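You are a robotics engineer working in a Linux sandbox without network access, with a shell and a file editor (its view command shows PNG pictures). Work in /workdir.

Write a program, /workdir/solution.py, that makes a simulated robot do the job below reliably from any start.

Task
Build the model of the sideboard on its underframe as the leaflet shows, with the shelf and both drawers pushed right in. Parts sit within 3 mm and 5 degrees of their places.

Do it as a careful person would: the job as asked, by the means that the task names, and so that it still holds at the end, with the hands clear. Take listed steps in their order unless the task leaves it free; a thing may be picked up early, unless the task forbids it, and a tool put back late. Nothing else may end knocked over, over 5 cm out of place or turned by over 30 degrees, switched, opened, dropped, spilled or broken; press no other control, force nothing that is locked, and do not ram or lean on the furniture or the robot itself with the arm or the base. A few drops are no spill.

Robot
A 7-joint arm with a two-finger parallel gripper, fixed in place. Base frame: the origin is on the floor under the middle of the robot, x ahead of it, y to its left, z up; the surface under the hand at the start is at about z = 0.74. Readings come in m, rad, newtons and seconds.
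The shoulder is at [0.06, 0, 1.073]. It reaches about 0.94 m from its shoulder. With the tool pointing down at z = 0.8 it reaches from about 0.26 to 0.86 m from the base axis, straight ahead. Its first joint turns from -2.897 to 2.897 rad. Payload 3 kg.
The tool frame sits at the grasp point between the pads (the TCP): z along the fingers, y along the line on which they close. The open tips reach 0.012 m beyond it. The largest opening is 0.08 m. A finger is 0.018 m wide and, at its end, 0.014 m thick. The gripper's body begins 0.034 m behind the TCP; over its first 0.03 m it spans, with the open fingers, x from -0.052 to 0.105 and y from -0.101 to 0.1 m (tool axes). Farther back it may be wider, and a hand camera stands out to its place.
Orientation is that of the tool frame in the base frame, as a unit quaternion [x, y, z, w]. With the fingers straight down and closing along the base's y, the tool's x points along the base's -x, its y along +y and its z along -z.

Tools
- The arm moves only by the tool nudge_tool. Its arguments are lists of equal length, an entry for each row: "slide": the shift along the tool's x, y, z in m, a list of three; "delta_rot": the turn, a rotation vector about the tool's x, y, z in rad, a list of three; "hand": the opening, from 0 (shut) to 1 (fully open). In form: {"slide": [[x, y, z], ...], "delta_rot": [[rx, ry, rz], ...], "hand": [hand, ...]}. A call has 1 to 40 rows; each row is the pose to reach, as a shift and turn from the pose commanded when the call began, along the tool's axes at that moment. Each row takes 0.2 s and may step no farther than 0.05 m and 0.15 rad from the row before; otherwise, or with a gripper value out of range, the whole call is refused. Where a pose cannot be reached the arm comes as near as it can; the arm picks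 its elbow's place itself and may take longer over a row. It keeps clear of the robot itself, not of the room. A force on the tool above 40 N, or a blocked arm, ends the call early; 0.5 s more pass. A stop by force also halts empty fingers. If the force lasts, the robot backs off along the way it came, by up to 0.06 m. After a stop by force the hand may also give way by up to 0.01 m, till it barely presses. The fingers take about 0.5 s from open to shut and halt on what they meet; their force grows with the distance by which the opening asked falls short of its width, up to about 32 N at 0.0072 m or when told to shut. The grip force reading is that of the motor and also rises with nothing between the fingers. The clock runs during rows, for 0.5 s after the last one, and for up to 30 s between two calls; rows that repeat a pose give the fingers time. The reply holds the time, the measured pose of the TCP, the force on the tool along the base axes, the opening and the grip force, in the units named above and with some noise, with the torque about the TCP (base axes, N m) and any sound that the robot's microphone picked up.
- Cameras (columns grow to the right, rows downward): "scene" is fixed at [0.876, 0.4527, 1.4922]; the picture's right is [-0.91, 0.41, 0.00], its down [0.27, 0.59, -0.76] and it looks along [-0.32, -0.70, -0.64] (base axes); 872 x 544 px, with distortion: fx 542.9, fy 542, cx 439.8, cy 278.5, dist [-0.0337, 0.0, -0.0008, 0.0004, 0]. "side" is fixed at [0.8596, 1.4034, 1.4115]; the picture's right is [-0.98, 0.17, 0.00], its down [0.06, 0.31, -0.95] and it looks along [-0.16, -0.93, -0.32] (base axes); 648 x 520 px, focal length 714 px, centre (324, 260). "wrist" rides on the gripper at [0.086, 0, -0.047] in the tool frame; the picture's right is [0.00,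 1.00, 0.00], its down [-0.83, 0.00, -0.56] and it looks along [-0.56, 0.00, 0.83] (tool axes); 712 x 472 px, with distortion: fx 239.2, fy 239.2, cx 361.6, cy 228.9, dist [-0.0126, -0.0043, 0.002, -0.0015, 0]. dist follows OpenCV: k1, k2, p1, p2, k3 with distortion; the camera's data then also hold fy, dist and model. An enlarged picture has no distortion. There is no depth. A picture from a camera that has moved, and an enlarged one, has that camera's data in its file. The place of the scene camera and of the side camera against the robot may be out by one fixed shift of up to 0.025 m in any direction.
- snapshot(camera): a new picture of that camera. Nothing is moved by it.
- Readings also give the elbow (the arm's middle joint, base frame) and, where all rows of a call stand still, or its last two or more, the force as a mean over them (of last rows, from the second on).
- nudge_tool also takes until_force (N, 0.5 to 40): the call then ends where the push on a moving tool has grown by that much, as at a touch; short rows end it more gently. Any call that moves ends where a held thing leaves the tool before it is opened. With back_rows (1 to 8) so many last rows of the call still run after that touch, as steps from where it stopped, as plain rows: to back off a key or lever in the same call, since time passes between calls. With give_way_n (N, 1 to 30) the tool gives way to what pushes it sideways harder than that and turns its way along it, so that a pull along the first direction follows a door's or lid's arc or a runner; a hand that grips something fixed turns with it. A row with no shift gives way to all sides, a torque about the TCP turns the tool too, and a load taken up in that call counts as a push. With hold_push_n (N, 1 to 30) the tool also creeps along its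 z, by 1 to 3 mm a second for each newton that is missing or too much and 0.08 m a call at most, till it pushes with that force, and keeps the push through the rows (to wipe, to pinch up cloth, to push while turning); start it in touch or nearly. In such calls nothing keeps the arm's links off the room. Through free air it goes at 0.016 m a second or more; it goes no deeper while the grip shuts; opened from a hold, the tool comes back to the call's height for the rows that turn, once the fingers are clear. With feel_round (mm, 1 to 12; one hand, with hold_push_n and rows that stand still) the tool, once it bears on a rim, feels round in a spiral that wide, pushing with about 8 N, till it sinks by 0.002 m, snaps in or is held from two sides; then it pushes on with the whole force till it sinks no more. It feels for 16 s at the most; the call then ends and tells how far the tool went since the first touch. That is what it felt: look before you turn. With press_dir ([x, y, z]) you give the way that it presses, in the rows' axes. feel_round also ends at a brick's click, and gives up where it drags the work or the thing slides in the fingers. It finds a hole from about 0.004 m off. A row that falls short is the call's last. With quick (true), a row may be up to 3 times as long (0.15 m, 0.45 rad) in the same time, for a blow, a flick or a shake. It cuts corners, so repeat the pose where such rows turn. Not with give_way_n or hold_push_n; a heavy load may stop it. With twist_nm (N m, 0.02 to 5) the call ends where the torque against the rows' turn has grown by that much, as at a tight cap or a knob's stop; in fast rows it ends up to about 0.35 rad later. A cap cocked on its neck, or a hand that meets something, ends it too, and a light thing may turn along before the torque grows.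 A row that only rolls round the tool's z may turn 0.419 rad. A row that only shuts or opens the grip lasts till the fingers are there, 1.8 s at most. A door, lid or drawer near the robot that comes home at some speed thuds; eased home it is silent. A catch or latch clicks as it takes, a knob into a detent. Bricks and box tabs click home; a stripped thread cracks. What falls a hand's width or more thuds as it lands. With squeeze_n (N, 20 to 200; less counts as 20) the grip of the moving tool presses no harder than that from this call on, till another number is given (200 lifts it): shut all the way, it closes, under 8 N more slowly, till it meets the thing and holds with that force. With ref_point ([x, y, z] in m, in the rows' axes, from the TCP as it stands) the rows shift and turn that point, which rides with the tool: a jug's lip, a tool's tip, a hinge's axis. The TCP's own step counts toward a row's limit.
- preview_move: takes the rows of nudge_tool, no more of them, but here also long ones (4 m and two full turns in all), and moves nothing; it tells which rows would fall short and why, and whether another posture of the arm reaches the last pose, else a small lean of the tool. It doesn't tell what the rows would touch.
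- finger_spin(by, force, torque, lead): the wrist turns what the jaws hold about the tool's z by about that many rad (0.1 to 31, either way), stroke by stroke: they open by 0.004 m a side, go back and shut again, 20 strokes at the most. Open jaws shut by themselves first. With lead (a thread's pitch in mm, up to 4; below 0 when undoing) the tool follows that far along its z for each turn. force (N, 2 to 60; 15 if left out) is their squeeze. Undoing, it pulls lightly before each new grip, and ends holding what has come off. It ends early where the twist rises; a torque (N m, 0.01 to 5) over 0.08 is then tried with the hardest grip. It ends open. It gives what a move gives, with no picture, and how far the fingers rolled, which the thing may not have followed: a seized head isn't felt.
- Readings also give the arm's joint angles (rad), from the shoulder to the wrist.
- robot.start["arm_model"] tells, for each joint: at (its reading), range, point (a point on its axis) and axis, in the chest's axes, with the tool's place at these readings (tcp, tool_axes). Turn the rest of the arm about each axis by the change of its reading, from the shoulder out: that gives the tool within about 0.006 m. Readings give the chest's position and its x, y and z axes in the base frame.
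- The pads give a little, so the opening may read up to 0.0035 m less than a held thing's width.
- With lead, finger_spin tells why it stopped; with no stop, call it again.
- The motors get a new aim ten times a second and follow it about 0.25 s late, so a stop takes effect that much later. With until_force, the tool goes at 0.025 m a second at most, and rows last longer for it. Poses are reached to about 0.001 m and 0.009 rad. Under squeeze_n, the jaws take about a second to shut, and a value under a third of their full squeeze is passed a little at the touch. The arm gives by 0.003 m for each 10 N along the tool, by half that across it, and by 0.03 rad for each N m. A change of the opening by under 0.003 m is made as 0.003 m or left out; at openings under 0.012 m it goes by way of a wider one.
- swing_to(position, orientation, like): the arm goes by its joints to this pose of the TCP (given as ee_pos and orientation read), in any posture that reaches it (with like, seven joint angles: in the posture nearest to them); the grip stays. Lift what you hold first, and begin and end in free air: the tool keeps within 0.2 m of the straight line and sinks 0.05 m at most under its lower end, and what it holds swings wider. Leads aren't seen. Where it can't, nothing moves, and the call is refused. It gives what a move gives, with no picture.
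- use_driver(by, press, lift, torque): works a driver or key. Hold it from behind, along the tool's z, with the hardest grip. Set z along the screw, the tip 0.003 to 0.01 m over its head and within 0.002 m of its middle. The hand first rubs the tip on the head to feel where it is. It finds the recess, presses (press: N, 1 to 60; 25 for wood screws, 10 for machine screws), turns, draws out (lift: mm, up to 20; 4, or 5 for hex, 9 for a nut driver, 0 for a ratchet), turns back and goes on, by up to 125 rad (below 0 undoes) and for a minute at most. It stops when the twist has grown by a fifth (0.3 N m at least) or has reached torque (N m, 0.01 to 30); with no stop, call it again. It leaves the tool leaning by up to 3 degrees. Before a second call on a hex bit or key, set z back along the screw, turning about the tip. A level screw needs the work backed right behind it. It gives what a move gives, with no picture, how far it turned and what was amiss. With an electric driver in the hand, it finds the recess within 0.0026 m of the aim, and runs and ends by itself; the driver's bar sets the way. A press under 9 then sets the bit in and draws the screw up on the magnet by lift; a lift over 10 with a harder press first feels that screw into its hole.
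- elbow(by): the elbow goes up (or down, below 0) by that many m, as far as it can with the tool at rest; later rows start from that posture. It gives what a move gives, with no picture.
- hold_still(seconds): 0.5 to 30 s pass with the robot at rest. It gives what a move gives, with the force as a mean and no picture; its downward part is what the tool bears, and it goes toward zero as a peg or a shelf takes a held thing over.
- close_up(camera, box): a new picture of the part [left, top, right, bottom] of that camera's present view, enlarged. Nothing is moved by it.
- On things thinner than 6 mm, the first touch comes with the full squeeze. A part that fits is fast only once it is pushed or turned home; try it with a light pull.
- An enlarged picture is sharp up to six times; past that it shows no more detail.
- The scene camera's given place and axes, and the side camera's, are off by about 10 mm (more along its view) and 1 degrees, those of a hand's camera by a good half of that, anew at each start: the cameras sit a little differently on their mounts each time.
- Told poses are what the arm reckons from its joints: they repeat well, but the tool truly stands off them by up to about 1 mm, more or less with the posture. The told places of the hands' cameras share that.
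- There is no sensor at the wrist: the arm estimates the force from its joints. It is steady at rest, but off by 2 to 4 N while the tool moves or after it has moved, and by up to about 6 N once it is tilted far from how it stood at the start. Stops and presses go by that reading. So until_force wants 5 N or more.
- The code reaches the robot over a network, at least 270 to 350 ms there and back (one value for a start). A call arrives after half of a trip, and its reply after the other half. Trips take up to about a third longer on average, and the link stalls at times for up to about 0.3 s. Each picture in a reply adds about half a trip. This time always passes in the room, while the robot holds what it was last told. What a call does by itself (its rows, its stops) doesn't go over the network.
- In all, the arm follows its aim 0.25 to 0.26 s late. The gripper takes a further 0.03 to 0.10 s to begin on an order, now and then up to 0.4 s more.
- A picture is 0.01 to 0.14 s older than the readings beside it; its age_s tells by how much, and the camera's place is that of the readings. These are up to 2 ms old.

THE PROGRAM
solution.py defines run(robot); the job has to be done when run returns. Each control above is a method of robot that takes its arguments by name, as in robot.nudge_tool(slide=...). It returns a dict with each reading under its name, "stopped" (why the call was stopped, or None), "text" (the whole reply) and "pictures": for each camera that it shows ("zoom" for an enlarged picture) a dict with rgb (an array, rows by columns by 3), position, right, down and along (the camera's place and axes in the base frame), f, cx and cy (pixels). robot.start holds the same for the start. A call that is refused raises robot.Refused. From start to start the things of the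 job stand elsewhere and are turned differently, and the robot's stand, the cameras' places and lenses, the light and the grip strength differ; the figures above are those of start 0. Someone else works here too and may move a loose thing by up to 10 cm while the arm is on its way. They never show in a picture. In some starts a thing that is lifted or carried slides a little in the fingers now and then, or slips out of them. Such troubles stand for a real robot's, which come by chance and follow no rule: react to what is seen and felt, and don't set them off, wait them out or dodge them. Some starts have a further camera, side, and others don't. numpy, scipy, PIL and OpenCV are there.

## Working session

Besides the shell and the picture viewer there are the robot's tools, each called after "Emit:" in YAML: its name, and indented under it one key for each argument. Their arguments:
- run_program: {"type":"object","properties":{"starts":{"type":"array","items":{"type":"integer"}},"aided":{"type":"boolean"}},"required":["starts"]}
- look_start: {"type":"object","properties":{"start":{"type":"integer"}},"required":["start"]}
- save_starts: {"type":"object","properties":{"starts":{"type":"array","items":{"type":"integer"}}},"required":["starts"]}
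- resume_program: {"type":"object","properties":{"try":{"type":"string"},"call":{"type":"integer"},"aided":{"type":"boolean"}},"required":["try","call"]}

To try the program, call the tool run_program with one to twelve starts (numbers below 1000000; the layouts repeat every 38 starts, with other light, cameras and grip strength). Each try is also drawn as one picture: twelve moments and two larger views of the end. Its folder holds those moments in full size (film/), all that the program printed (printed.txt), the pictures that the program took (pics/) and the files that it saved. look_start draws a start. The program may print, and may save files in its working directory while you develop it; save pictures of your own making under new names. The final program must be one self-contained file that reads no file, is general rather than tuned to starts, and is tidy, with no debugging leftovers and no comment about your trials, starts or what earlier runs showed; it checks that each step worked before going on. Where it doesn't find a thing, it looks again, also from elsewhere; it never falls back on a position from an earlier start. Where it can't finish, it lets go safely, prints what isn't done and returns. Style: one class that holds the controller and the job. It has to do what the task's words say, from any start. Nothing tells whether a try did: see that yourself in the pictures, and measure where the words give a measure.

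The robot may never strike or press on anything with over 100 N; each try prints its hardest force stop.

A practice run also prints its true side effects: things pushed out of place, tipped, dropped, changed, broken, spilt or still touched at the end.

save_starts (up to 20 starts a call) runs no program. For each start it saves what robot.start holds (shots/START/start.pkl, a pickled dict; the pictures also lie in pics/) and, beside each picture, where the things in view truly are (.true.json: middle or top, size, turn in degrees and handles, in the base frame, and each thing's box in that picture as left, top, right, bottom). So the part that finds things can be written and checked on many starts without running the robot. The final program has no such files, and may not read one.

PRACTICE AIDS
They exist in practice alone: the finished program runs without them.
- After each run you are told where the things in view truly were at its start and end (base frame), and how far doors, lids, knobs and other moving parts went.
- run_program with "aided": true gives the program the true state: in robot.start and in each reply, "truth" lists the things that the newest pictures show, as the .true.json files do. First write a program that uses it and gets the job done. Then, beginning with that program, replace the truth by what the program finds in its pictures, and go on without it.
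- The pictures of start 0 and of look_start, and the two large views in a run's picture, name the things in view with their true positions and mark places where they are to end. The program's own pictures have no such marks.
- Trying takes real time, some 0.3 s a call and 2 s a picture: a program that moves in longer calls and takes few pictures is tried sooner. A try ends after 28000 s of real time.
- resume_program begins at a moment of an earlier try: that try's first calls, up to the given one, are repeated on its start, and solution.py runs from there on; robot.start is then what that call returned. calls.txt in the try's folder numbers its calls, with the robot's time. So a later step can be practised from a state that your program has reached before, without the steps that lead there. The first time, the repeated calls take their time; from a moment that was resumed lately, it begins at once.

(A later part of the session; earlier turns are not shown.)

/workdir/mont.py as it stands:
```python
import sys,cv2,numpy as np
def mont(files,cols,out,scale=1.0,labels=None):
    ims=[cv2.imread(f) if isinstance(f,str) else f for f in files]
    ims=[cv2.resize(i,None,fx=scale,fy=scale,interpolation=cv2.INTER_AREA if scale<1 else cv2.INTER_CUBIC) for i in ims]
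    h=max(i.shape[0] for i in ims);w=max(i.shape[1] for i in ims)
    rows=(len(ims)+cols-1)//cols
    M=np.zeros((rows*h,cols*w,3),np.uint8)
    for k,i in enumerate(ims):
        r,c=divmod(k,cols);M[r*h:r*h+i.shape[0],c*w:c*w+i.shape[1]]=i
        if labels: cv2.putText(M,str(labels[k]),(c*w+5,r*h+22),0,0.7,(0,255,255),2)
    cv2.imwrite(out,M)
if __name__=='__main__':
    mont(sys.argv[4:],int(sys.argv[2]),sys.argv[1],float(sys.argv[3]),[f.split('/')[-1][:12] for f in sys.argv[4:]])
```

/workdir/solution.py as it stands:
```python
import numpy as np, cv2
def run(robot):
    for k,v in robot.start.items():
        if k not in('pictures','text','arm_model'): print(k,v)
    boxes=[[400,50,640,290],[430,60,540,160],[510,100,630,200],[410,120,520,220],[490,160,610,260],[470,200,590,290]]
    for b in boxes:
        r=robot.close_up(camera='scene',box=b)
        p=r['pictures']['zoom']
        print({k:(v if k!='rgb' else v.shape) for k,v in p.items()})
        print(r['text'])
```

View /workdir/v/a.png

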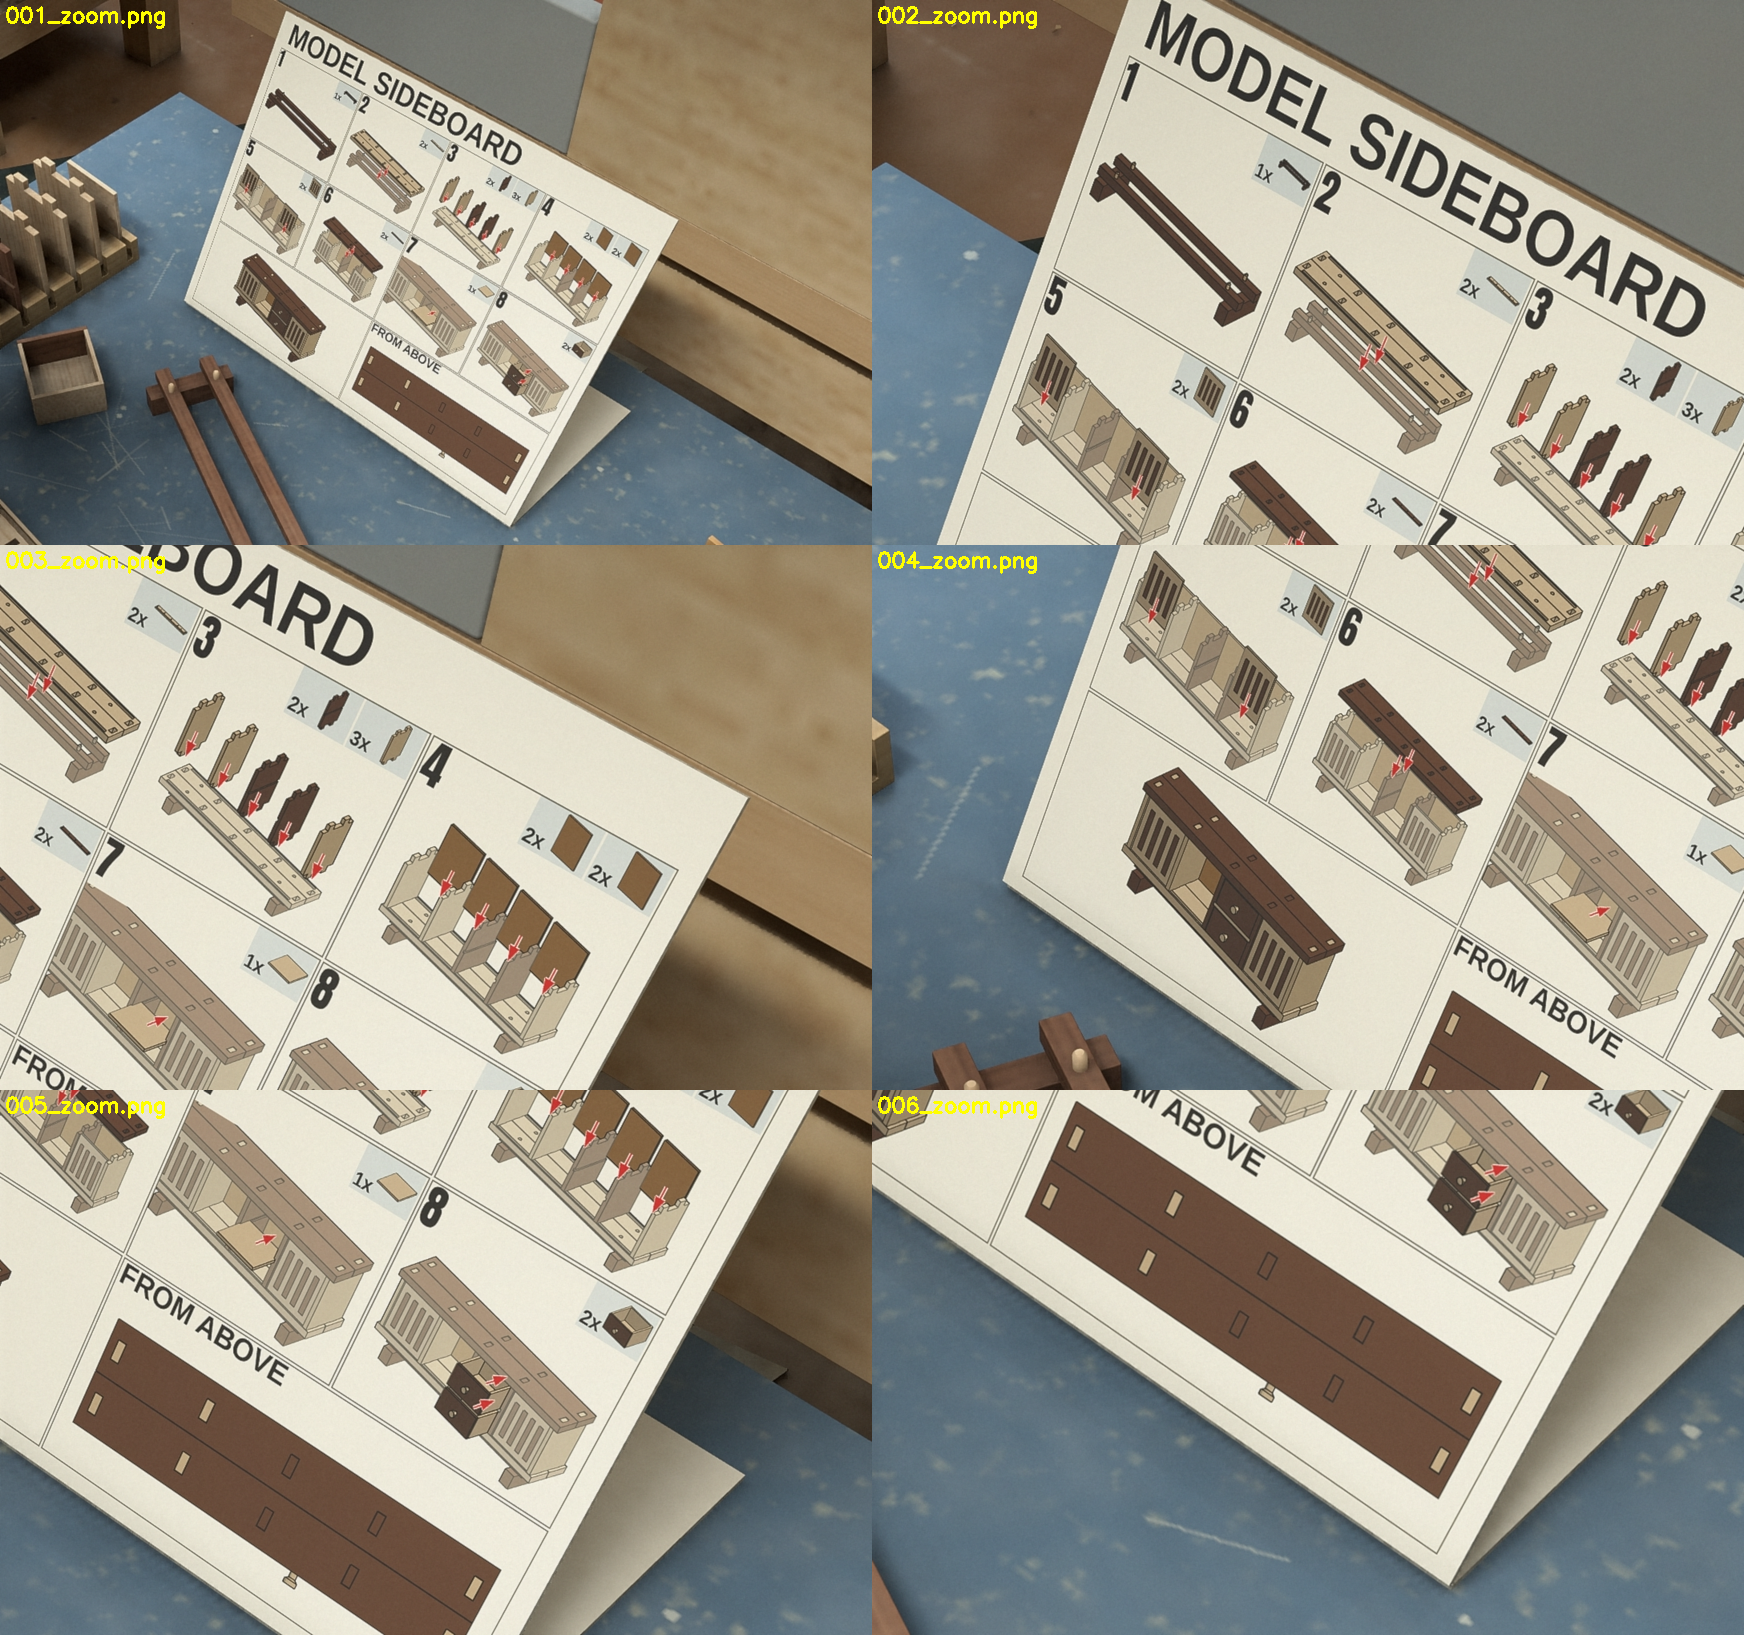

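```bash
cd /workdir; cat > lib0.py <<'E'
import numpy as np, cv2, time, pickle
from scipy.spatial.transform import Rotation as Rot
def down(yaw):
    """tool pointing down with tool x along yaw"""
    c,s=np.cos(yaw),np.sin(yaw)
    return np.array([[c,s,0],[s,-c,0],[0,0,-1.]])
class A:
    def __init__(s,robot):
        s.r=robot; s.last=robot.start; s.p=np.array(robot.start['ee_pos']); s.R=Rot.from_quat(robot.start['orientation']).as_matrix(); s.hand=1.0
    def meas(s): return np.array(s.last['ee_pos']),Rot.from_quat(s.last['orientation']).as_matrix()
    def move(s,p,R=None,hand=None,step=0.04,astep=0.12,**kw):
        R=s.R if R is None else R
        if hand is not None: s.hand=hand
        p=np.array(p,float)
        while True:
            d=s.R.T@(p-s.p); rv=Rot.from_matrix(s.R.T@R).as_rotvec()
            n=max(1,int(np.ceil(max(np.linalg.norm(d)/step,np.linalg.norm(rv)/astep))))
            m=min(n,40)
            t=time.time()
            s.last=s.r.nudge_tool(slide=[(d*(i+1)/n).tolist() for i in range(m)],delta_rot=[(rv*(i+1)/n).tolist() for i in range(m)],hand=[s.hand]*m,**kw)
            s.p=s.p+s.R@(d*m/n); s.R=s.R@Rot.from_rotvec(rv*m/n).as_matrix()
            mp,mR=s.meas()
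            print('move',np.round(s.p,4),'err',np.round((mp-s.p)*1000,1),np.round(Rot.from_matrix(mR@s.R.T).as_rotvec()*1000,1),s.last['stopped'],'t',s.last['time'],'F',s.last['force'],'real %.1f'%(time.time()-t),list(s.last.get('pictures',{})))
            if s.last['stopped']:
                print(s.last['text']); s.p,s.R=mp,mR; break
            if m==n: break
        return s.last
    def look(s,target,dist,yaw,pitch=0.0):
        """put the wrist camera so that it looks at target; tool tilted about its y by pitch"""
        R=down(yaw)@Rot.from_rotvec([0,pitch,0]).as_matrix()
        al=R@np.array([-0.56,0,0.83]); cam=np.array(target)-al*dist
        return s.move(cam-R@np.array([0.086,0,-0.047]),R)
E
cat > main0.py <<'E'
def run(robot):
    a=A(robot)
    T=robot.start['truth']
    print(robot.start['ee_pos'],robot.start['orientation'])
    def shot(z=True):
        t=time.time()
        r=robot.snapshot(camera='wrist'); print(r['text'][:300],time.time()-t)
        if z:
            r=robot.close_up(camera='wrist',box=[240,150,480,310]); print(r['text'][:300],time.time()-t)
    r=a.move(a.p+[0,0,0.01]); print(r['text'])
    a.look([0.555,0.395,0.80],0.26,np.pi); shot()
    a.look([0.555,0.395,0.80],0.26,np.pi+1.2); shot()
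    a.move(a.p+[0,0,0.08])
    a.look([0.55,0.13,0.78],0.22,np.pi); shot()
    a.look([0.41,0.33,0.75],0.20,np.pi,0.5); shot()
    a.look([0.34,0.12,0.75],0.20,np.pi,0.5); shot()
    a.look([0.58,-0.22,0.77],0.24,np.pi); shot()
    a.look([0.58,-0.38,0.80],0.26,np.pi); shot()
    a.look([0.60,-0.38,0.80],0.26,np.pi-1.2); shot()
E
cat lib0.py main0.py > solution.py
```

```text
(no output)
```

Emit:
run_program:
  starts: [1]
  aided: true

```text
start 1: the program ran to its end; ended at 31 s after 26 calls; force stops 0; side effects: none; picture: runs/004_start1/film.png
truly, at the start (base frame, m): model underframe middle [0.552, -0.007, 0.762], turned -87.0 degrees; bottom board middle [0.41, 0.226, 0.746], turned -92.0 degrees; top board middle [0.34, 0.195, 0.746], turned -90.0 degrees; bottom board middle [0.42, -0.233, 0.746], turned 86.0 degrees; top board middle [0.315, -0.184, 0.745], turned 83.0 degrees; upright middle [0.555, 0.395, 0.801], turned 174.0 degrees; upright middle [0.59, 0.391, 0.801], turned 174.0 degrees; grooved upright middle [0.485, 0.402, 0.801], turned 174.0 degrees; grooved upright middle [0.52, 0.398, 0.801], turned 174.0 degrees; upright middle [0.625, 0.388, 0.801], turned 174.0 degrees; wide back panel middle [0.603, -0.383, 0.795], turned -101.0 degrees; narrow back panel middle [0.637, -0.389, 0.795], turned -101.0 degrees; narrow back panel middle [0.672, -0.396, 0.795], turned -101.0 degrees; wide back panel middle [0.706, -0.403, 0.795], turned -101.0 degrees; striped model door middle [0.534, -0.37, 0.795], turned -101.0 degrees; striped model door middle [0.568, -0.376, 0.795], turned -101.0 degrees
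truly, at the end (base frame, m): model underframe middle [0.552, -0.007, 0.762], turned -87.0 degrees; bottom board middle [0.41, 0.226, 0.746], turned -92.0 degrees; top board middle [0.34, 0.195, 0.746], turned -90.0 degrees; bottom board middle [0.42, -0.233, 0.746], turned 86.0 degrees; top board middle [0.315, -0.184, 0.745], turned 83.0 degrees; upright middle [0.555, 0.395, 0.801], turned 174.0 degrees; upright middle [0.59, 0.391, 0.801], turned 174.0 degrees; grooved upright middle [0.485, 0.402, 0.801], turned 174.0 degrees; grooved upright middle [0.52, 0.398, 0.801], turned 174.0 degrees; upright middle [0.625, 0.388, 0.801], turned 174.0 degrees; wide back panel middle [0.603, -0.383, 0.795], turned -101.0 degrees; narrow back panel middle [0.637, -0.389, 0.795], turned -101.0 degrees; narrow back panel middle [0.672, -0.396, 0.795], turned -101.0 degrees; wide back panel middle [0.706, -0.403, 0.795], turned -101.0 degrees; striped model door middle [0.534, -0.37, 0.795], turned -101.0 degrees; striped model door middle [0.568, -0.376, 0.795], turned -101.0 degrees
[0.4733, 0.087, 0.9953] [0.001, 1.0, 0.0, 0.0]
move [0.4733 0.087  1.0053] err [-0.3  0.   0. ] [0. 0. 0.] None t 1.0 F [0.2, 0.4, -1.4] real 1.1 []
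time: 1.0
ee_pos: [0.473, 0.087, 1.0053]
orientation: [0.001, 1.0, 0.0, 0.0]
force: [0.2, 0.4, -1.4]
torque: [-0.03, 0.05, 0.08]
gripper_width: 0.08
finger_force: 0.0
joint angles: [0.208, -0.29, 0.0, 2.569, -0.002, 0.862, 0.209]
elbow: [0.0489, -0.0019, 1.399]
joints allow a turn about the tool's z of: [1.92, -4.538]
chest position: [0.0001, -0.0001, 1.0731]
chest axes: [[1.0, 0.0, 0.0], [0.0, 1.0, 0.0], [0.0, 0.0, 1.0]]
move [0.4954 0.395  0.9688] err [-0.7  0.3 -0.2] [-2.  0. -2.] None t 3.6 F [-0.2, -1.6, 0.0] real 2.4 []
taken 2.8549561500549316
2.95 times; it has an f, cx and cy of its own 4.640398979187012
move [0.5334 0.3395 0.9688] err [-0.1  0.5 -0.3] [0.5 2.8 2.6] None t 7.5 F [-0.8, 1.1, -0.7] real 2.7 []
taken 3.5787346363067627
2.95 times; it has an f, cx and cy of its own 5.282335042953491
move [0.5334 0.3395 1.0488] err [-0.  -0.3 -0.4] [ 1.7  1.1 -1.8] None t 9.7 F [0.7, -0.4, -1.1] real 1.1 []
move [0.5128 0.13   0.9156] err [ 0.2 -0.3 -0.1] [-2. -0. -6.] None t 12.6 F [0.0, 0.4, 1.0] real 2.6 []
taken 2.8389201164245605
2.95 times; it has an f, cx and cy of its own 4.7148597240448
move [0.4442 0.33   0.8669] err [-0.2  0.2 -0.6] [-5.8 -2.8  1.5] None t 15.6 F [0.9, -2.3, -0.7] real 1.5 []
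taken 1.7561328411102295
2.95 times; it has an f, cx and cy of its own 3.6666972637176514
move [0.3742 0.12   0.8669] err [-0.7 -0.6 -0.6] [-0.  -2.8  0. ] None t 18.8 F [0.8, 1.2, -1.3] real 1.7 []
taken 2.8563849925994873
2.95 times; it has an f, cx and cy of its own 4.650166988372803
move [ 0.5316 -0.22    0.9222] err [ 0.2 -0.5 -0.4] [6. 4. 6.] None t 22.6 F [0.1, 1.0, -0.3] real 2.8 []
taken 2.093435764312744
2.95 times; it has an f, cx and cy of its own 3.8649330139160156
move [ 0.5204 -0.38    0.9688] err [-0.1 -0.   0.3] [6. 4. 4.] None t 25.4 F [0.5, 1.1, -1.4] real 1.9 []
taken 2.1289303302764893
2.95 times; it has an f, cx and cy of its own 3.3439648151397705
move [ 0.5784 -0.3245  0.9688] err [ 0.3  0.4 -0.4] [1.1 1.7 1.8] None t 29.5 F [-1.1, -0.9, -0.4] real 3.2 []
taken 2.0009360313415527
2.95 times; it has an f, cx and cy of its own 3.595818519592285
```

```bash
cd /workdir; ls runs/004_start1/pics/*png | tr '\n' ' '; f=($(ls runs/004_start1/pics/*.png | grep -v /000)); python3 mont.py v/a.png 2 1 ${f[@]:0:8};python3 mont.py v/b.png 2 1 ${f[@]:8:8}
```

```text
runs/004_start1/pics/000_scene.png runs/004_start1/pics/000_side.png runs/004_start1/pics/000_wrist.png runs/004_start1/pics/003_wrist.png runs/004_start1/pics/004_zoom.png runs/004_start1/pics/007_wrist.png runs/004_start1/pics/008_zoom.png runs/004_start1/pics/012_wrist.png runs/004_start1/pics/013_zoom.png runs/004_start1/pics/015_wrist.png runs/004_start1/pics/016_zoom.png runs/004_start1/pics/019_wrist.png runs/004_start1/pics/020_zoom.png runs/004_start1/pics/022_wrist.png runs/004_start1/pics/023_zoom.png runs/004_start1/pics/026_wrist.png runs/004_start1/pics/027_zoom.png runs/004_start1/pics/029_wrist.png runs/004_start1/pics/030_zoom.png 
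```

View /workdir/v/a.png

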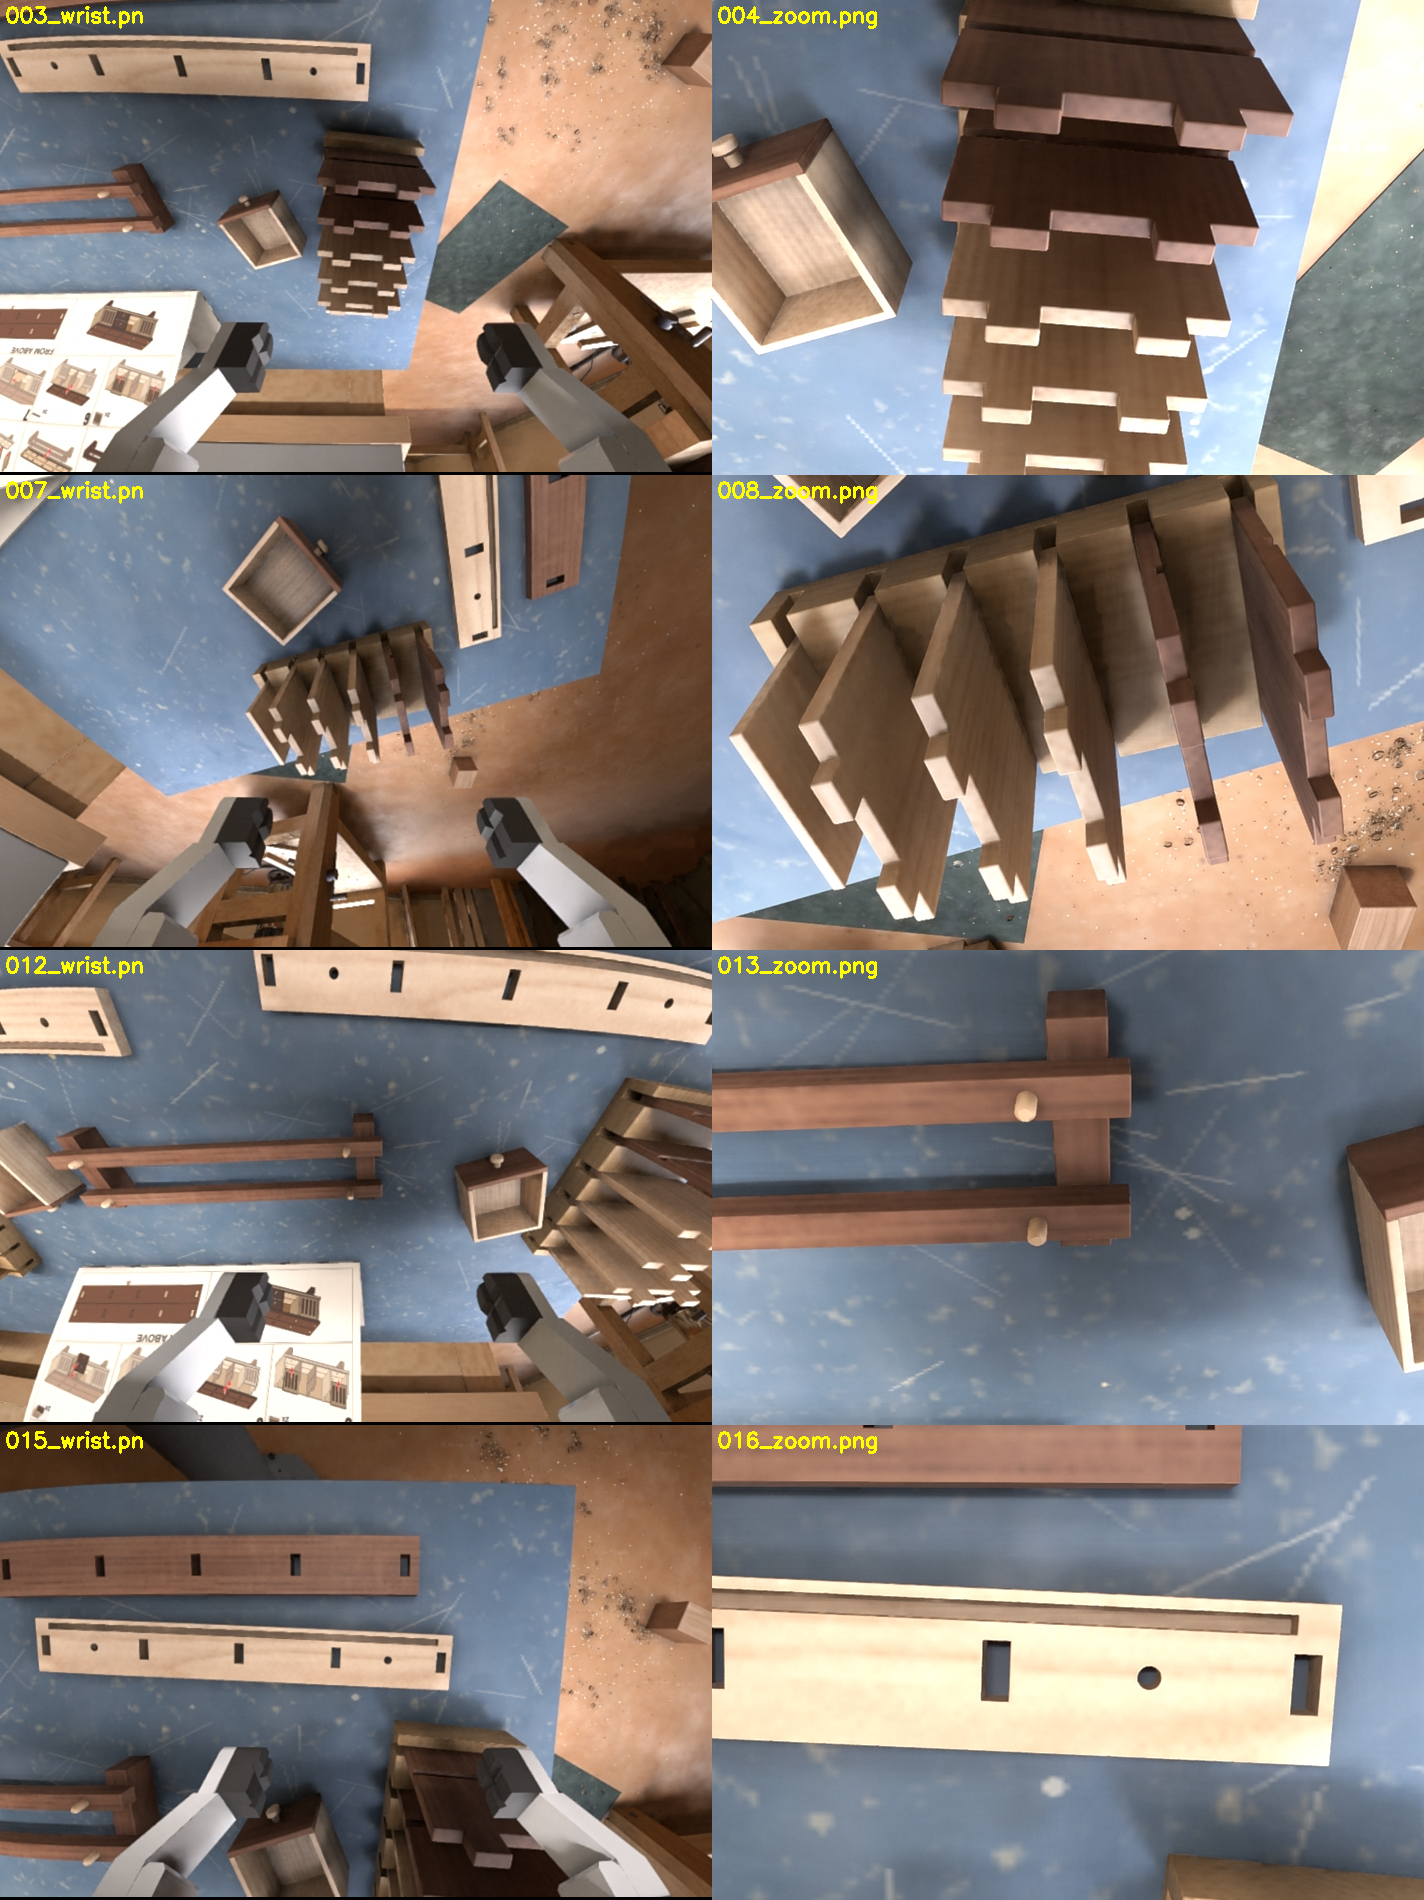

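View /workdir/v/b.png

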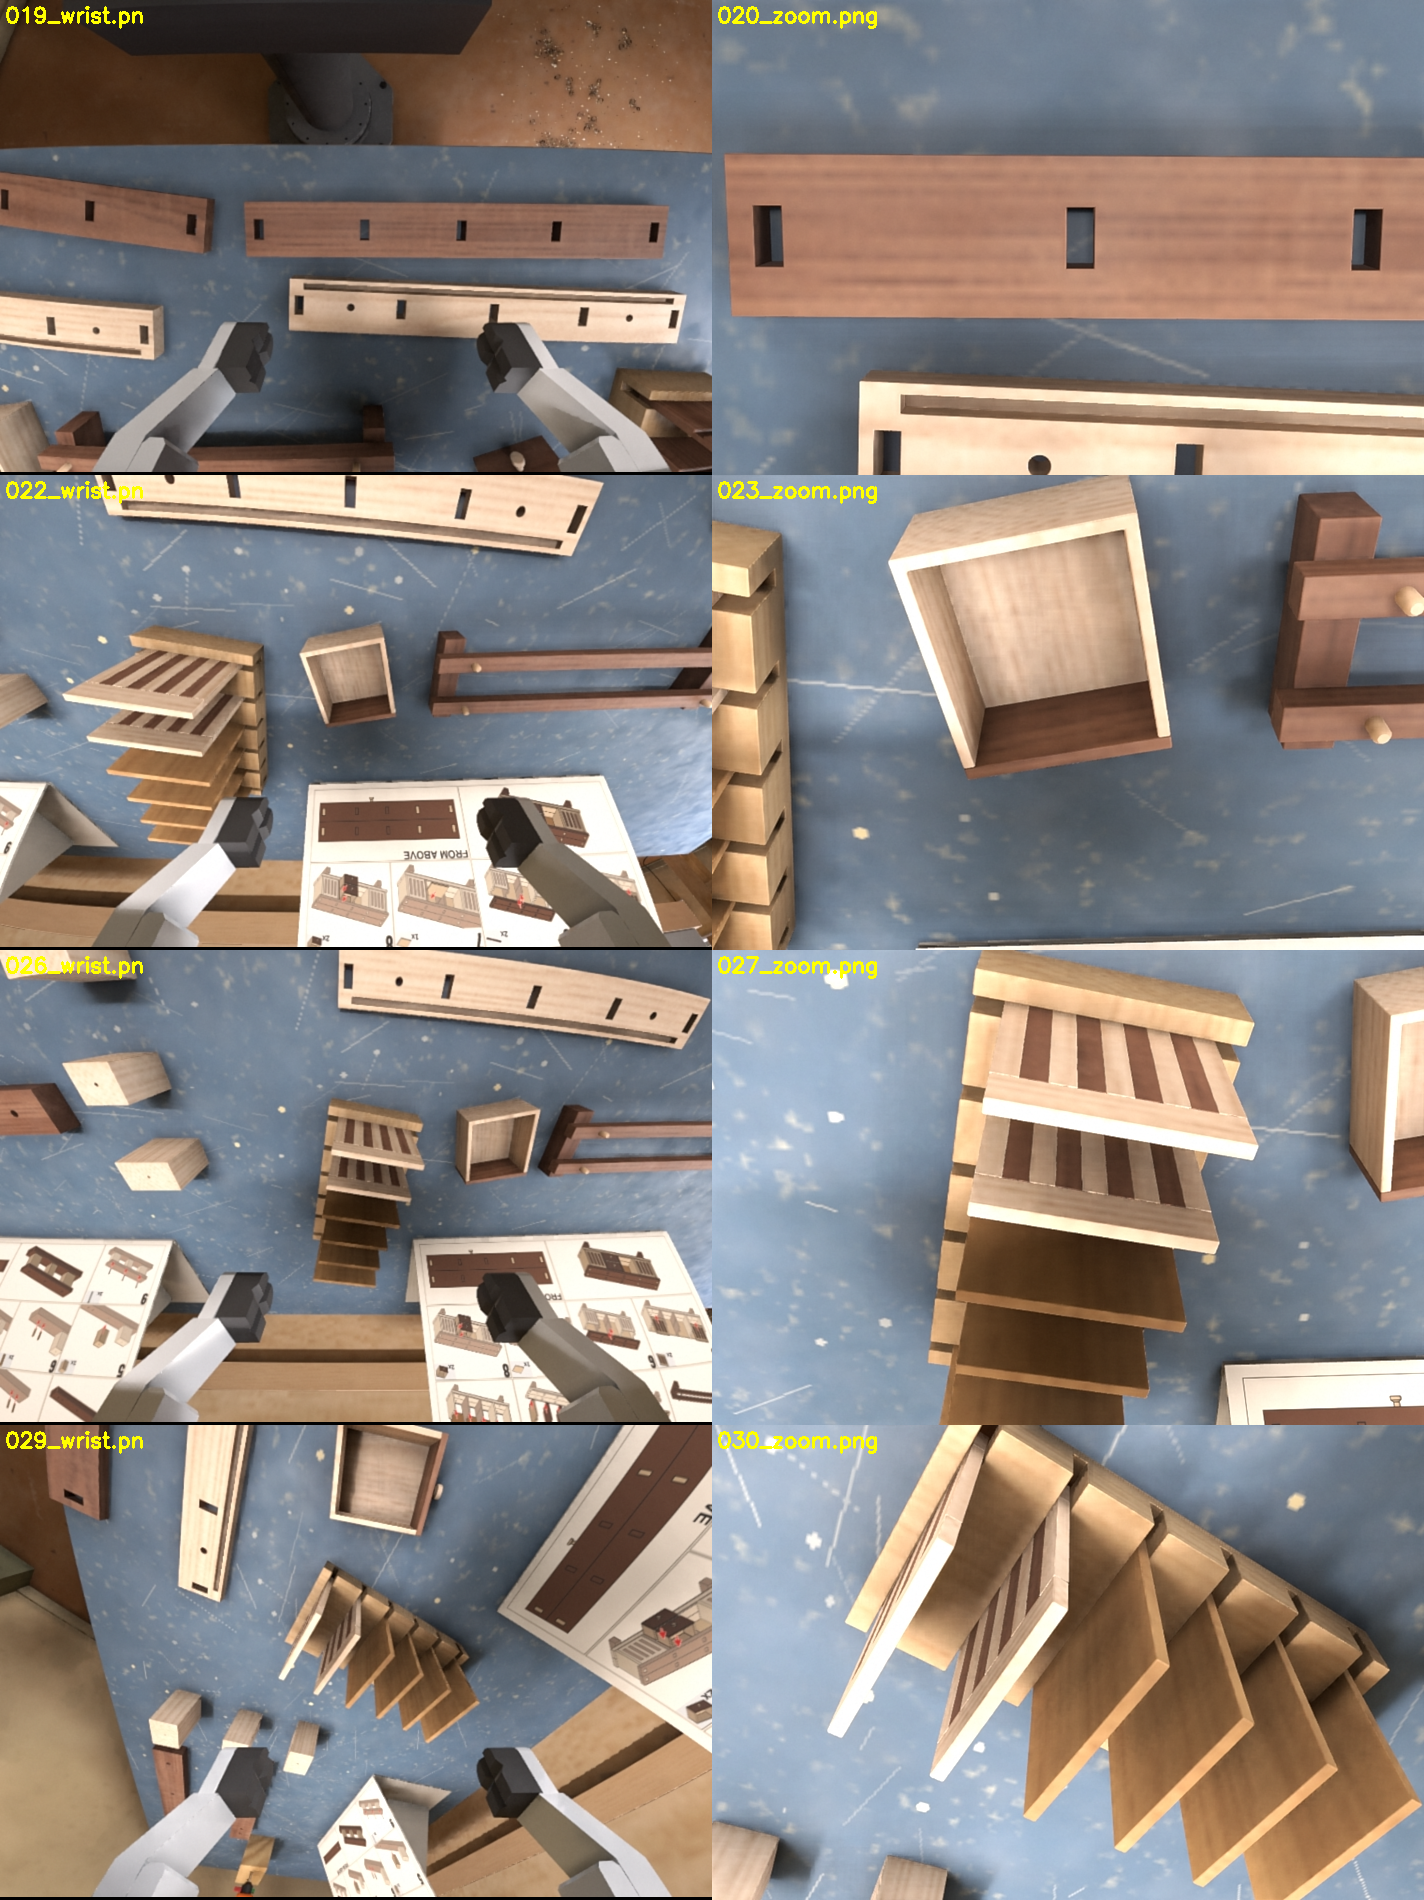

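```bash
cd /workdir; python3 -c "
from mont import *
mont([f'shots/{i}/pics/000_scene.png' for i in range(6,38)],4,'v/a.png',0.5,list(range(6,38)))
"
cat > st.py <<'E'
import json,glob,pickle,numpy as np
sizes={}
for s in range(38):
    th={}
    for f in glob.glob(f'shots/{s}/pics/*.true.json'):
        for t in json.load(open(f))['things']:
            th[(t['name'],tuple(t['centre']))]=t
            sizes.setdefault(t['name'],set()).add((tuple(t['size']),tuple(t['foot_top_z'])))
    st=pickle.load(open(f'shots/{s}/start.pkl','rb'))
    w=st['pictures']['wrist']
    u=[t for t in th.values() if 'underf' in t['name']][0]
    pol=lambda c:(round(float(np.hypot(c[0],c[1])),2),int(np.degrees(np.arctan2(c[1],c[0]))))
    far=lambda n:max(pol(t['centre']) for t in th.values() if n in t['name'])
    near=min(pol(t['centre']) for t in th.values())
    b=pol(u['centre'])
    print(s,'uf',b,'rel',(u['yaw']-b[1])%180-90,'up',far('upright'),'pan',far('panel'),'near',near,'ee',st['ee_pos'],'sh',st['chest position'][2],st['arm_model']['point'][0],'f',w['f'],w['rgb'].shape[:2],w.get('model'),w.get('dist'),len(st['pictures']))
print(sizes)
E
python3 st.py
```

```text
0 uf (0.54, -30) rel -11.0 up (0.91, -6) pan (0.77, -66) near (0.33, -55) ee [0.35, -0.3357, 1.0399] sh 1.0731 [0.06, 0.0, 0.0] f 239.2 (472, 712) radial [-0.0126 -0.0043  0.002  -0.0015  0.    ] 3
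1 uf (0.55, 0) rel 3.0 up (0.74, 31) pan (0.81, -29) near (0.36, -30) ee [0.4733, 0.087, 0.9953] sh 1.0731 [0.06, 0.0, 0.0] f 239.2 (472, 712) radial [-0.0126 -0.0043  0.002  -0.0015  0.    ] 3
2 uf (0.65, 5) rel -29.0 up (0.87, 28) pan (0.89, -21) near (0.41, -22) ee [0.4211, 0.2339, 1.0656] sh 1.0731 [0.06, 0.0, 0.0] f 239.2 (472, 712) radial [-0.0126 -0.0043  0.002  -0.0015  0.    ] 3
3 uf (0.56, -29) rel -20.0 up (0.82, -3) pan (0.79, -61) near (0.34, -59) ee [0.4139, -0.0277, 1.0523] sh 1.0729 [0.06, 0.0, 0.0] f 239.2 (472, 712) radial [-0.0126 -0.0043  0.002  -0.0015  0.    ] 3
4 uf (0.65, 47) rel 3.0 up (0.85, 75) pan (0.87, 21) near (0.41, 22) ee [0.3342, 0.3514, 1.0808] sh 1.0731 [0.06, 0.0, 0.0] f 239.2 (472, 712) radial [-0.0126 -0.0043  0.002  -0.0015  0.    ] 3
5 uf (0.62, -4) rel 31.0 up (0.72, 29) pan (0.78, -33) near (0.38, 24) ee [0.4758, 0.1535, 1.0354] sh 1.0731 [0.06, 0.0, 0.0] f 239.2 (472, 712) radial [-0.0126 -0.0043  0.002  -0.0015  0.    ] 3
6 uf (0.65, -47) rel 23.0 up (0.83, -21) pan (0.88, -78) near (0.4, -23) ee [0.1699, -0.411, 1.073] sh 1.0732 [0.06, 0.0, 0.0] f 239.2 (472, 712) radial [-0.0126 -0.0043  0.002  -0.0015  0.    ] 3
7 uf (0.54, -3) rel 6.0 up (0.74, 32) pan (0.78, -30) near (0.39, -34) ee [0.3754, -0.2214, 1.0675] sh 1.0731 [0.06, 0.0, 0.0] f 239.2 (472, 712) radial [-0.0126 -0.0043  0.002  -0.0015  0.    ] 3
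8 uf (0.6, 3) rel 8.0 up (0.75, 32) pan (0.76, -28) near (0.37, -29) ee [0.5279, -0.007, 1.0592] sh 1.0729 [0.06, 0.0, 0.0] f 239.2 (472, 712) radial [-0.0126 -0.0043  0.002  -0.0015  0.    ] 3
9 uf (0.58, -32) rel 7.0 up (0.88, -10) pan (0.76, -71) near (0.38, -68) ee [0.342, -0.2123, 1.0565] sh 1.073 [0.06, 0.0, 0.0] f 239.2 (472, 712) radial [-0.0126 -0.0043  0.002  -0.0015  0.    ] 3
10 uf (0.54, -31) rel -14.0 up (0.81, -13) pan (0.69, -69) near (0.3, -67) ee [0.4653, -0.1385, 1.0273] sh 1.073 [0.06, 0.0, 0.0] f 239.2 (472, 712) radial [-0.0126 -0.0043  0.002  -0.0015  0.    ] 3
11 uf (0.6, 13) rel -31.0 up (0.86, 40) pan (0.75, -22) near (0.34, -4) ee [0.462, -0.1486, 1.0507] sh 1.0731 [0.06, 0.0, 0.0] f 239.2 (472, 712) radial [-0.0126 -0.0043  0.002  -0.0015  0.    ] 3
12 uf (0.61, -42) rel 6.0 up (0.81, -10) pan (0.75, -72) near (0.37, -72) ee [0.484, 0.032, 1.0097] sh 1.0729 [0.06, 0.0, 0.0] f 239.2 (472, 712) radial [-0.0126 -0.0043  0.002  -0.0015  0.    ] 3
13 uf (0.66, 44) rel -33.0 up (0.75, 71) pan (0.88, 16) near (0.41, 67) ee [0.1775, 0.3305, 1.0938] sh 1.0729 [0.06, 0.0, 0.0] f 239.2 (472, 712) radial [-0.0126 -0.0043  0.002  -0.0015  0.    ] 3
14 uf (0.61, 44) rel 4.0 up (0.81, 71) pan (0.86, 13) near (0.43, 69) ee [0.087, 0.4606, 1.068] sh 1.0731 [0.06, 0.0, 0.0] f 239.2 (472, 712) radial [-0.0126 -0.0043  0.002  -0.0015  0.    ] 3
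15 uf (0.66, 42) rel 26.0 up (0.82, 71) pan (0.86, 11) near (0.4, 71) ee [0.0257, 0.4366, 1.0744] sh 1.0729 [0.06, 0.0, 0.0] f 239.2 (472, 712) radial [-0.0126 -0.0043  0.002  -0.0015  0.    ] 3
16 uf (0.59, -39) rel -5.0 up (0.8, -11) pan (0.78, -67) near (0.37, -69) ee [0.4406, -0.1172, 1.0613] sh 1.0731 [0.06, 0.0, 0.0] f 239.2 (472, 712) radial [-0.0126 -0.0043  0.002  -0.0015  0.    ] 3
17 uf (0.68, 1) rel -8.0 up (0.84, 31) pan (0.89, -24) near (0.47, -24) ee [0.3959, 0.0894, 1.0182] sh 1.0731 [0.06, 0.0, 0.0] f 239.2 (472, 712) radial [-0.0126 -0.0043  0.002  -0.0015  0.    ] 3
18 uf (0.59, -2) rel 9.0 up (0.83, 27) pan (0.86, -27) near (0.38, -28) ee [0.427, -0.2302, 0.9979] sh 1.0731 [0.06, 0.0, 0.0] f 239.2 (472, 712) radial [-0.0126 -0.0043  0.002  -0.0015  0.    ] 3
19 uf (0.59, 32) rel 19.0 up (0.73, 65) pan (0.93, 10) near (0.4, 53) ee [0.353, 0.1842, 1.1023] sh 1.073 [0.06, 0.0, 0.0] f 239.2 (472, 712) radial [-0.0126 -0.0043  0.002  -0.0015  0.    ] 3
20 uf (0.62, 45) rel 26.0 up (0.78, 76) pan (0.87, 16) near (0.41, 72) ee [0.2762, 0.4282, 1.0004] sh 1.073 [0.06, 0.0, 0.0] f 239.2 (472, 712) radial [-0.0126 -0.0043  0.002  -0.0015  0.    ] 3
21 uf (0.6, 53) rel 8.0 up (0.87, 72) pan (0.77, 20) near (0.39, 23) ee [0.4803, 0.2847, 1.101] sh 1.073 [0.06, 0.0, 0.0] f 239.2 (472, 712) radial [-0.0126 -0.0043  0.002  -0.0015  0.    ] 3
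22 uf (0.61, -8) rel -4.0 up (0.79, 21) pan (0.9, -33) near (0.35, 14) ee [0.4375, -0.0758, 1.0703] sh 1.0729 [0.06, 0.0, 0.0] f 239.2 (472, 712) radial [-0.0126 -0.0043  0.002  -0.0015  0.    ] 3
23 uf (0.58, 37) rel 14.0 up (0.81, 71) pan (0.91, 15) near (0.41, 64) ee [0.4329, 0.2906, 1.0234] sh 1.073 [0.06, 0.0, 0.0] f 239.2 (472, 712) radial [-0.0126 -0.0043  0.002  -0.0015  0.    ] 3
24 uf (0.67, 8) rel -8.0 up (0.91, 31) pan (0.87, -18) near (0.46, -13) ee [0.389, 0.2141, 1.0094] sh 1.0732 [0.06, 0.0, 0.0] f 239.2 (472, 712) radial [-0.0126 -0.0043  0.002  -0.0015  0.    ] 3
25 uf (0.65, 31) rel -12.0 up (0.81, 63) pan (0.9, 10) near (0.38, 48) ee [0.4511, -0.0327, 1.0552] sh 1.0731 [0.06, 0.0, 0.0] f 239.2 (472, 712) radial [-0.0126 -0.0043  0.002  -0.0015  0.    ] 3
26 uf (0.58, 41) rel -3.0 up (0.8, 70) pan (0.83, 13) near (0.39, 65) ee [0.1054, 0.5103, 1.053] sh 1.073 [0.06, 0.0, 0.0] f 239.2 (472, 712) radial [-0.0126 -0.0043  0.002  -0.0015  0.    ] 3
27 uf (0.65, 37) rel 31.0 up (0.82, 71) pan (0.87, 17) near (0.42, 67) ee [0.4394, 0.0974, 1.0945] sh 1.0729 [0.06, 0.0, 0.0] f 239.2 (472, 712) radial [-0.0126 -0.0043  0.002  -0.0015  0.    ] 3
28 uf (0.55, -38) rel -17.0 up (0.81, -10) pan (0.75, -68) near (0.36, -72) ee [0.485, -0.1314, 1.0257] sh 1.073 [0.06, 0.0, 0.0] f 239.2 (472, 712) radial [-0.0126 -0.0043  0.002  -0.0015  0.    ] 3
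29 uf (0.53, 10) rel -11.0 up (0.82, 36) pan (0.8, -23) near (0.37, -23) ee [0.4973, -0.1153, 1.0981] sh 1.0729 [0.06, 0.0, 0.0] f 239.2 (472, 712) radial [-0.0126 -0.0043  0.002  -0.0015  0.    ] 3
30 uf (0.6, 54) rel 2.0 up (0.85, 78) pan (0.84, 21) near (0.38, 28) ee [0.1491, 0.3512, 1.1008] sh 1.073 [0.06, 0.0, 0.0] f 239.2 (472, 712) radial [-0.0126 -0.0043  0.002  -0.0015  0.    ] 3
31 uf (0.7, 43) rel 23.0 up (0.84, 74) pan (0.88, 15) near (0.48, 68) ee [0.1408, 0.3953, 1.0893] sh 1.0727 [0.06, 0.0, 0.0] f 239.2 (472, 712) radial [-0.0126 -0.0043  0.002  -0.0015  0.    ] 3
32 uf (0.61, 4) rel -28.0 up (0.86, 28) pan (0.87, -25) near (0.39, -23) ee [0.4007, -0.1944, 1.0556] sh 1.0729 [0.06, 0.0, 0.0] f 239.2 (472, 712) radial [-0.0126 -0.0043  0.002  -0.0015  0.    ] 3
33 uf (0.51, -18) rel 13.0 up (0.7, 16) pan (0.87, -40) near (0.29, 14) ee [0.3727, -0.39, 1.0036] sh 1.0731 [0.06, 0.0, 0.0] f 239.2 (472, 712) radial [-0.0126 -0.0043  0.002  -0.0015  0.    ] 3
34 uf (0.57, 3) rel 23.0 up (0.8, 34) pan (0.84, -26) near (0.36, -25) ee [0.4402, -0.1736, 1.0007] sh 1.0731 [0.06, 0.0, 0.0] f 239.2 (472, 712) radial [-0.0126 -0.0043  0.002  -0.0015  0.    ] 3
35 uf (0.65, -34) rel -15.0 up (0.92, -14) pan (0.83, -64) near (0.44, -60) ee [0.106, -0.4088, 1.0604] sh 1.073 [0.06, 0.0, 0.0] f 239.2 (472, 712) radial [-0.0126 -0.0043  0.002  -0.0015  0.    ] 3
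36 uf (0.57, 8) rel -21.0 up (0.77, 35) pan (0.82, -18) near (0.37, -29) ee [0.3221, 0.4271, 1.0373] sh 1.0731 [0.06, 0.0, 0.0] f 239.2 (472, 712) radial [-0.0126 -0.0043  0.002  -0.0015  0.    ] 3
37 uf (0.58, 47) rel 5.0 up (0.81, 76) pan (0.88, 20) near (0.41, 19) ee [0.1754, 0.4006, 1.0873] sh 1.073 [0.06, 0.0, 0.0] f 239.2 (472, 712) radial [-0.0126 -0.0043  0.002  -0.0015  0.    ] 3
{'model underframe': {((0.3, 0.084, 0.044), (0.74, 0.784))}, 'bottom board': {((0.342, 0.045, 0.011), (0.74, 0.751))}, 'top board': {((0.348, 0.045, 0.011), (0.74, 0.751))}, 'upright': {((0.007, 0.09, 0.107), (0.748, 0.855))}, 'grooved upright': {((0.007, 0.09, 0.107), (0.748, 0.855))}, 'wide back panel': {((0.077, 0.005, 0.094), (0.748, 0.842))}, 'narrow back panel': {((0.07, 0.005, 0.094), (0.748, 0.842))}, 'striped model door': {((0.077, 0.005, 0.094), (0.748, 0.842))}}
```

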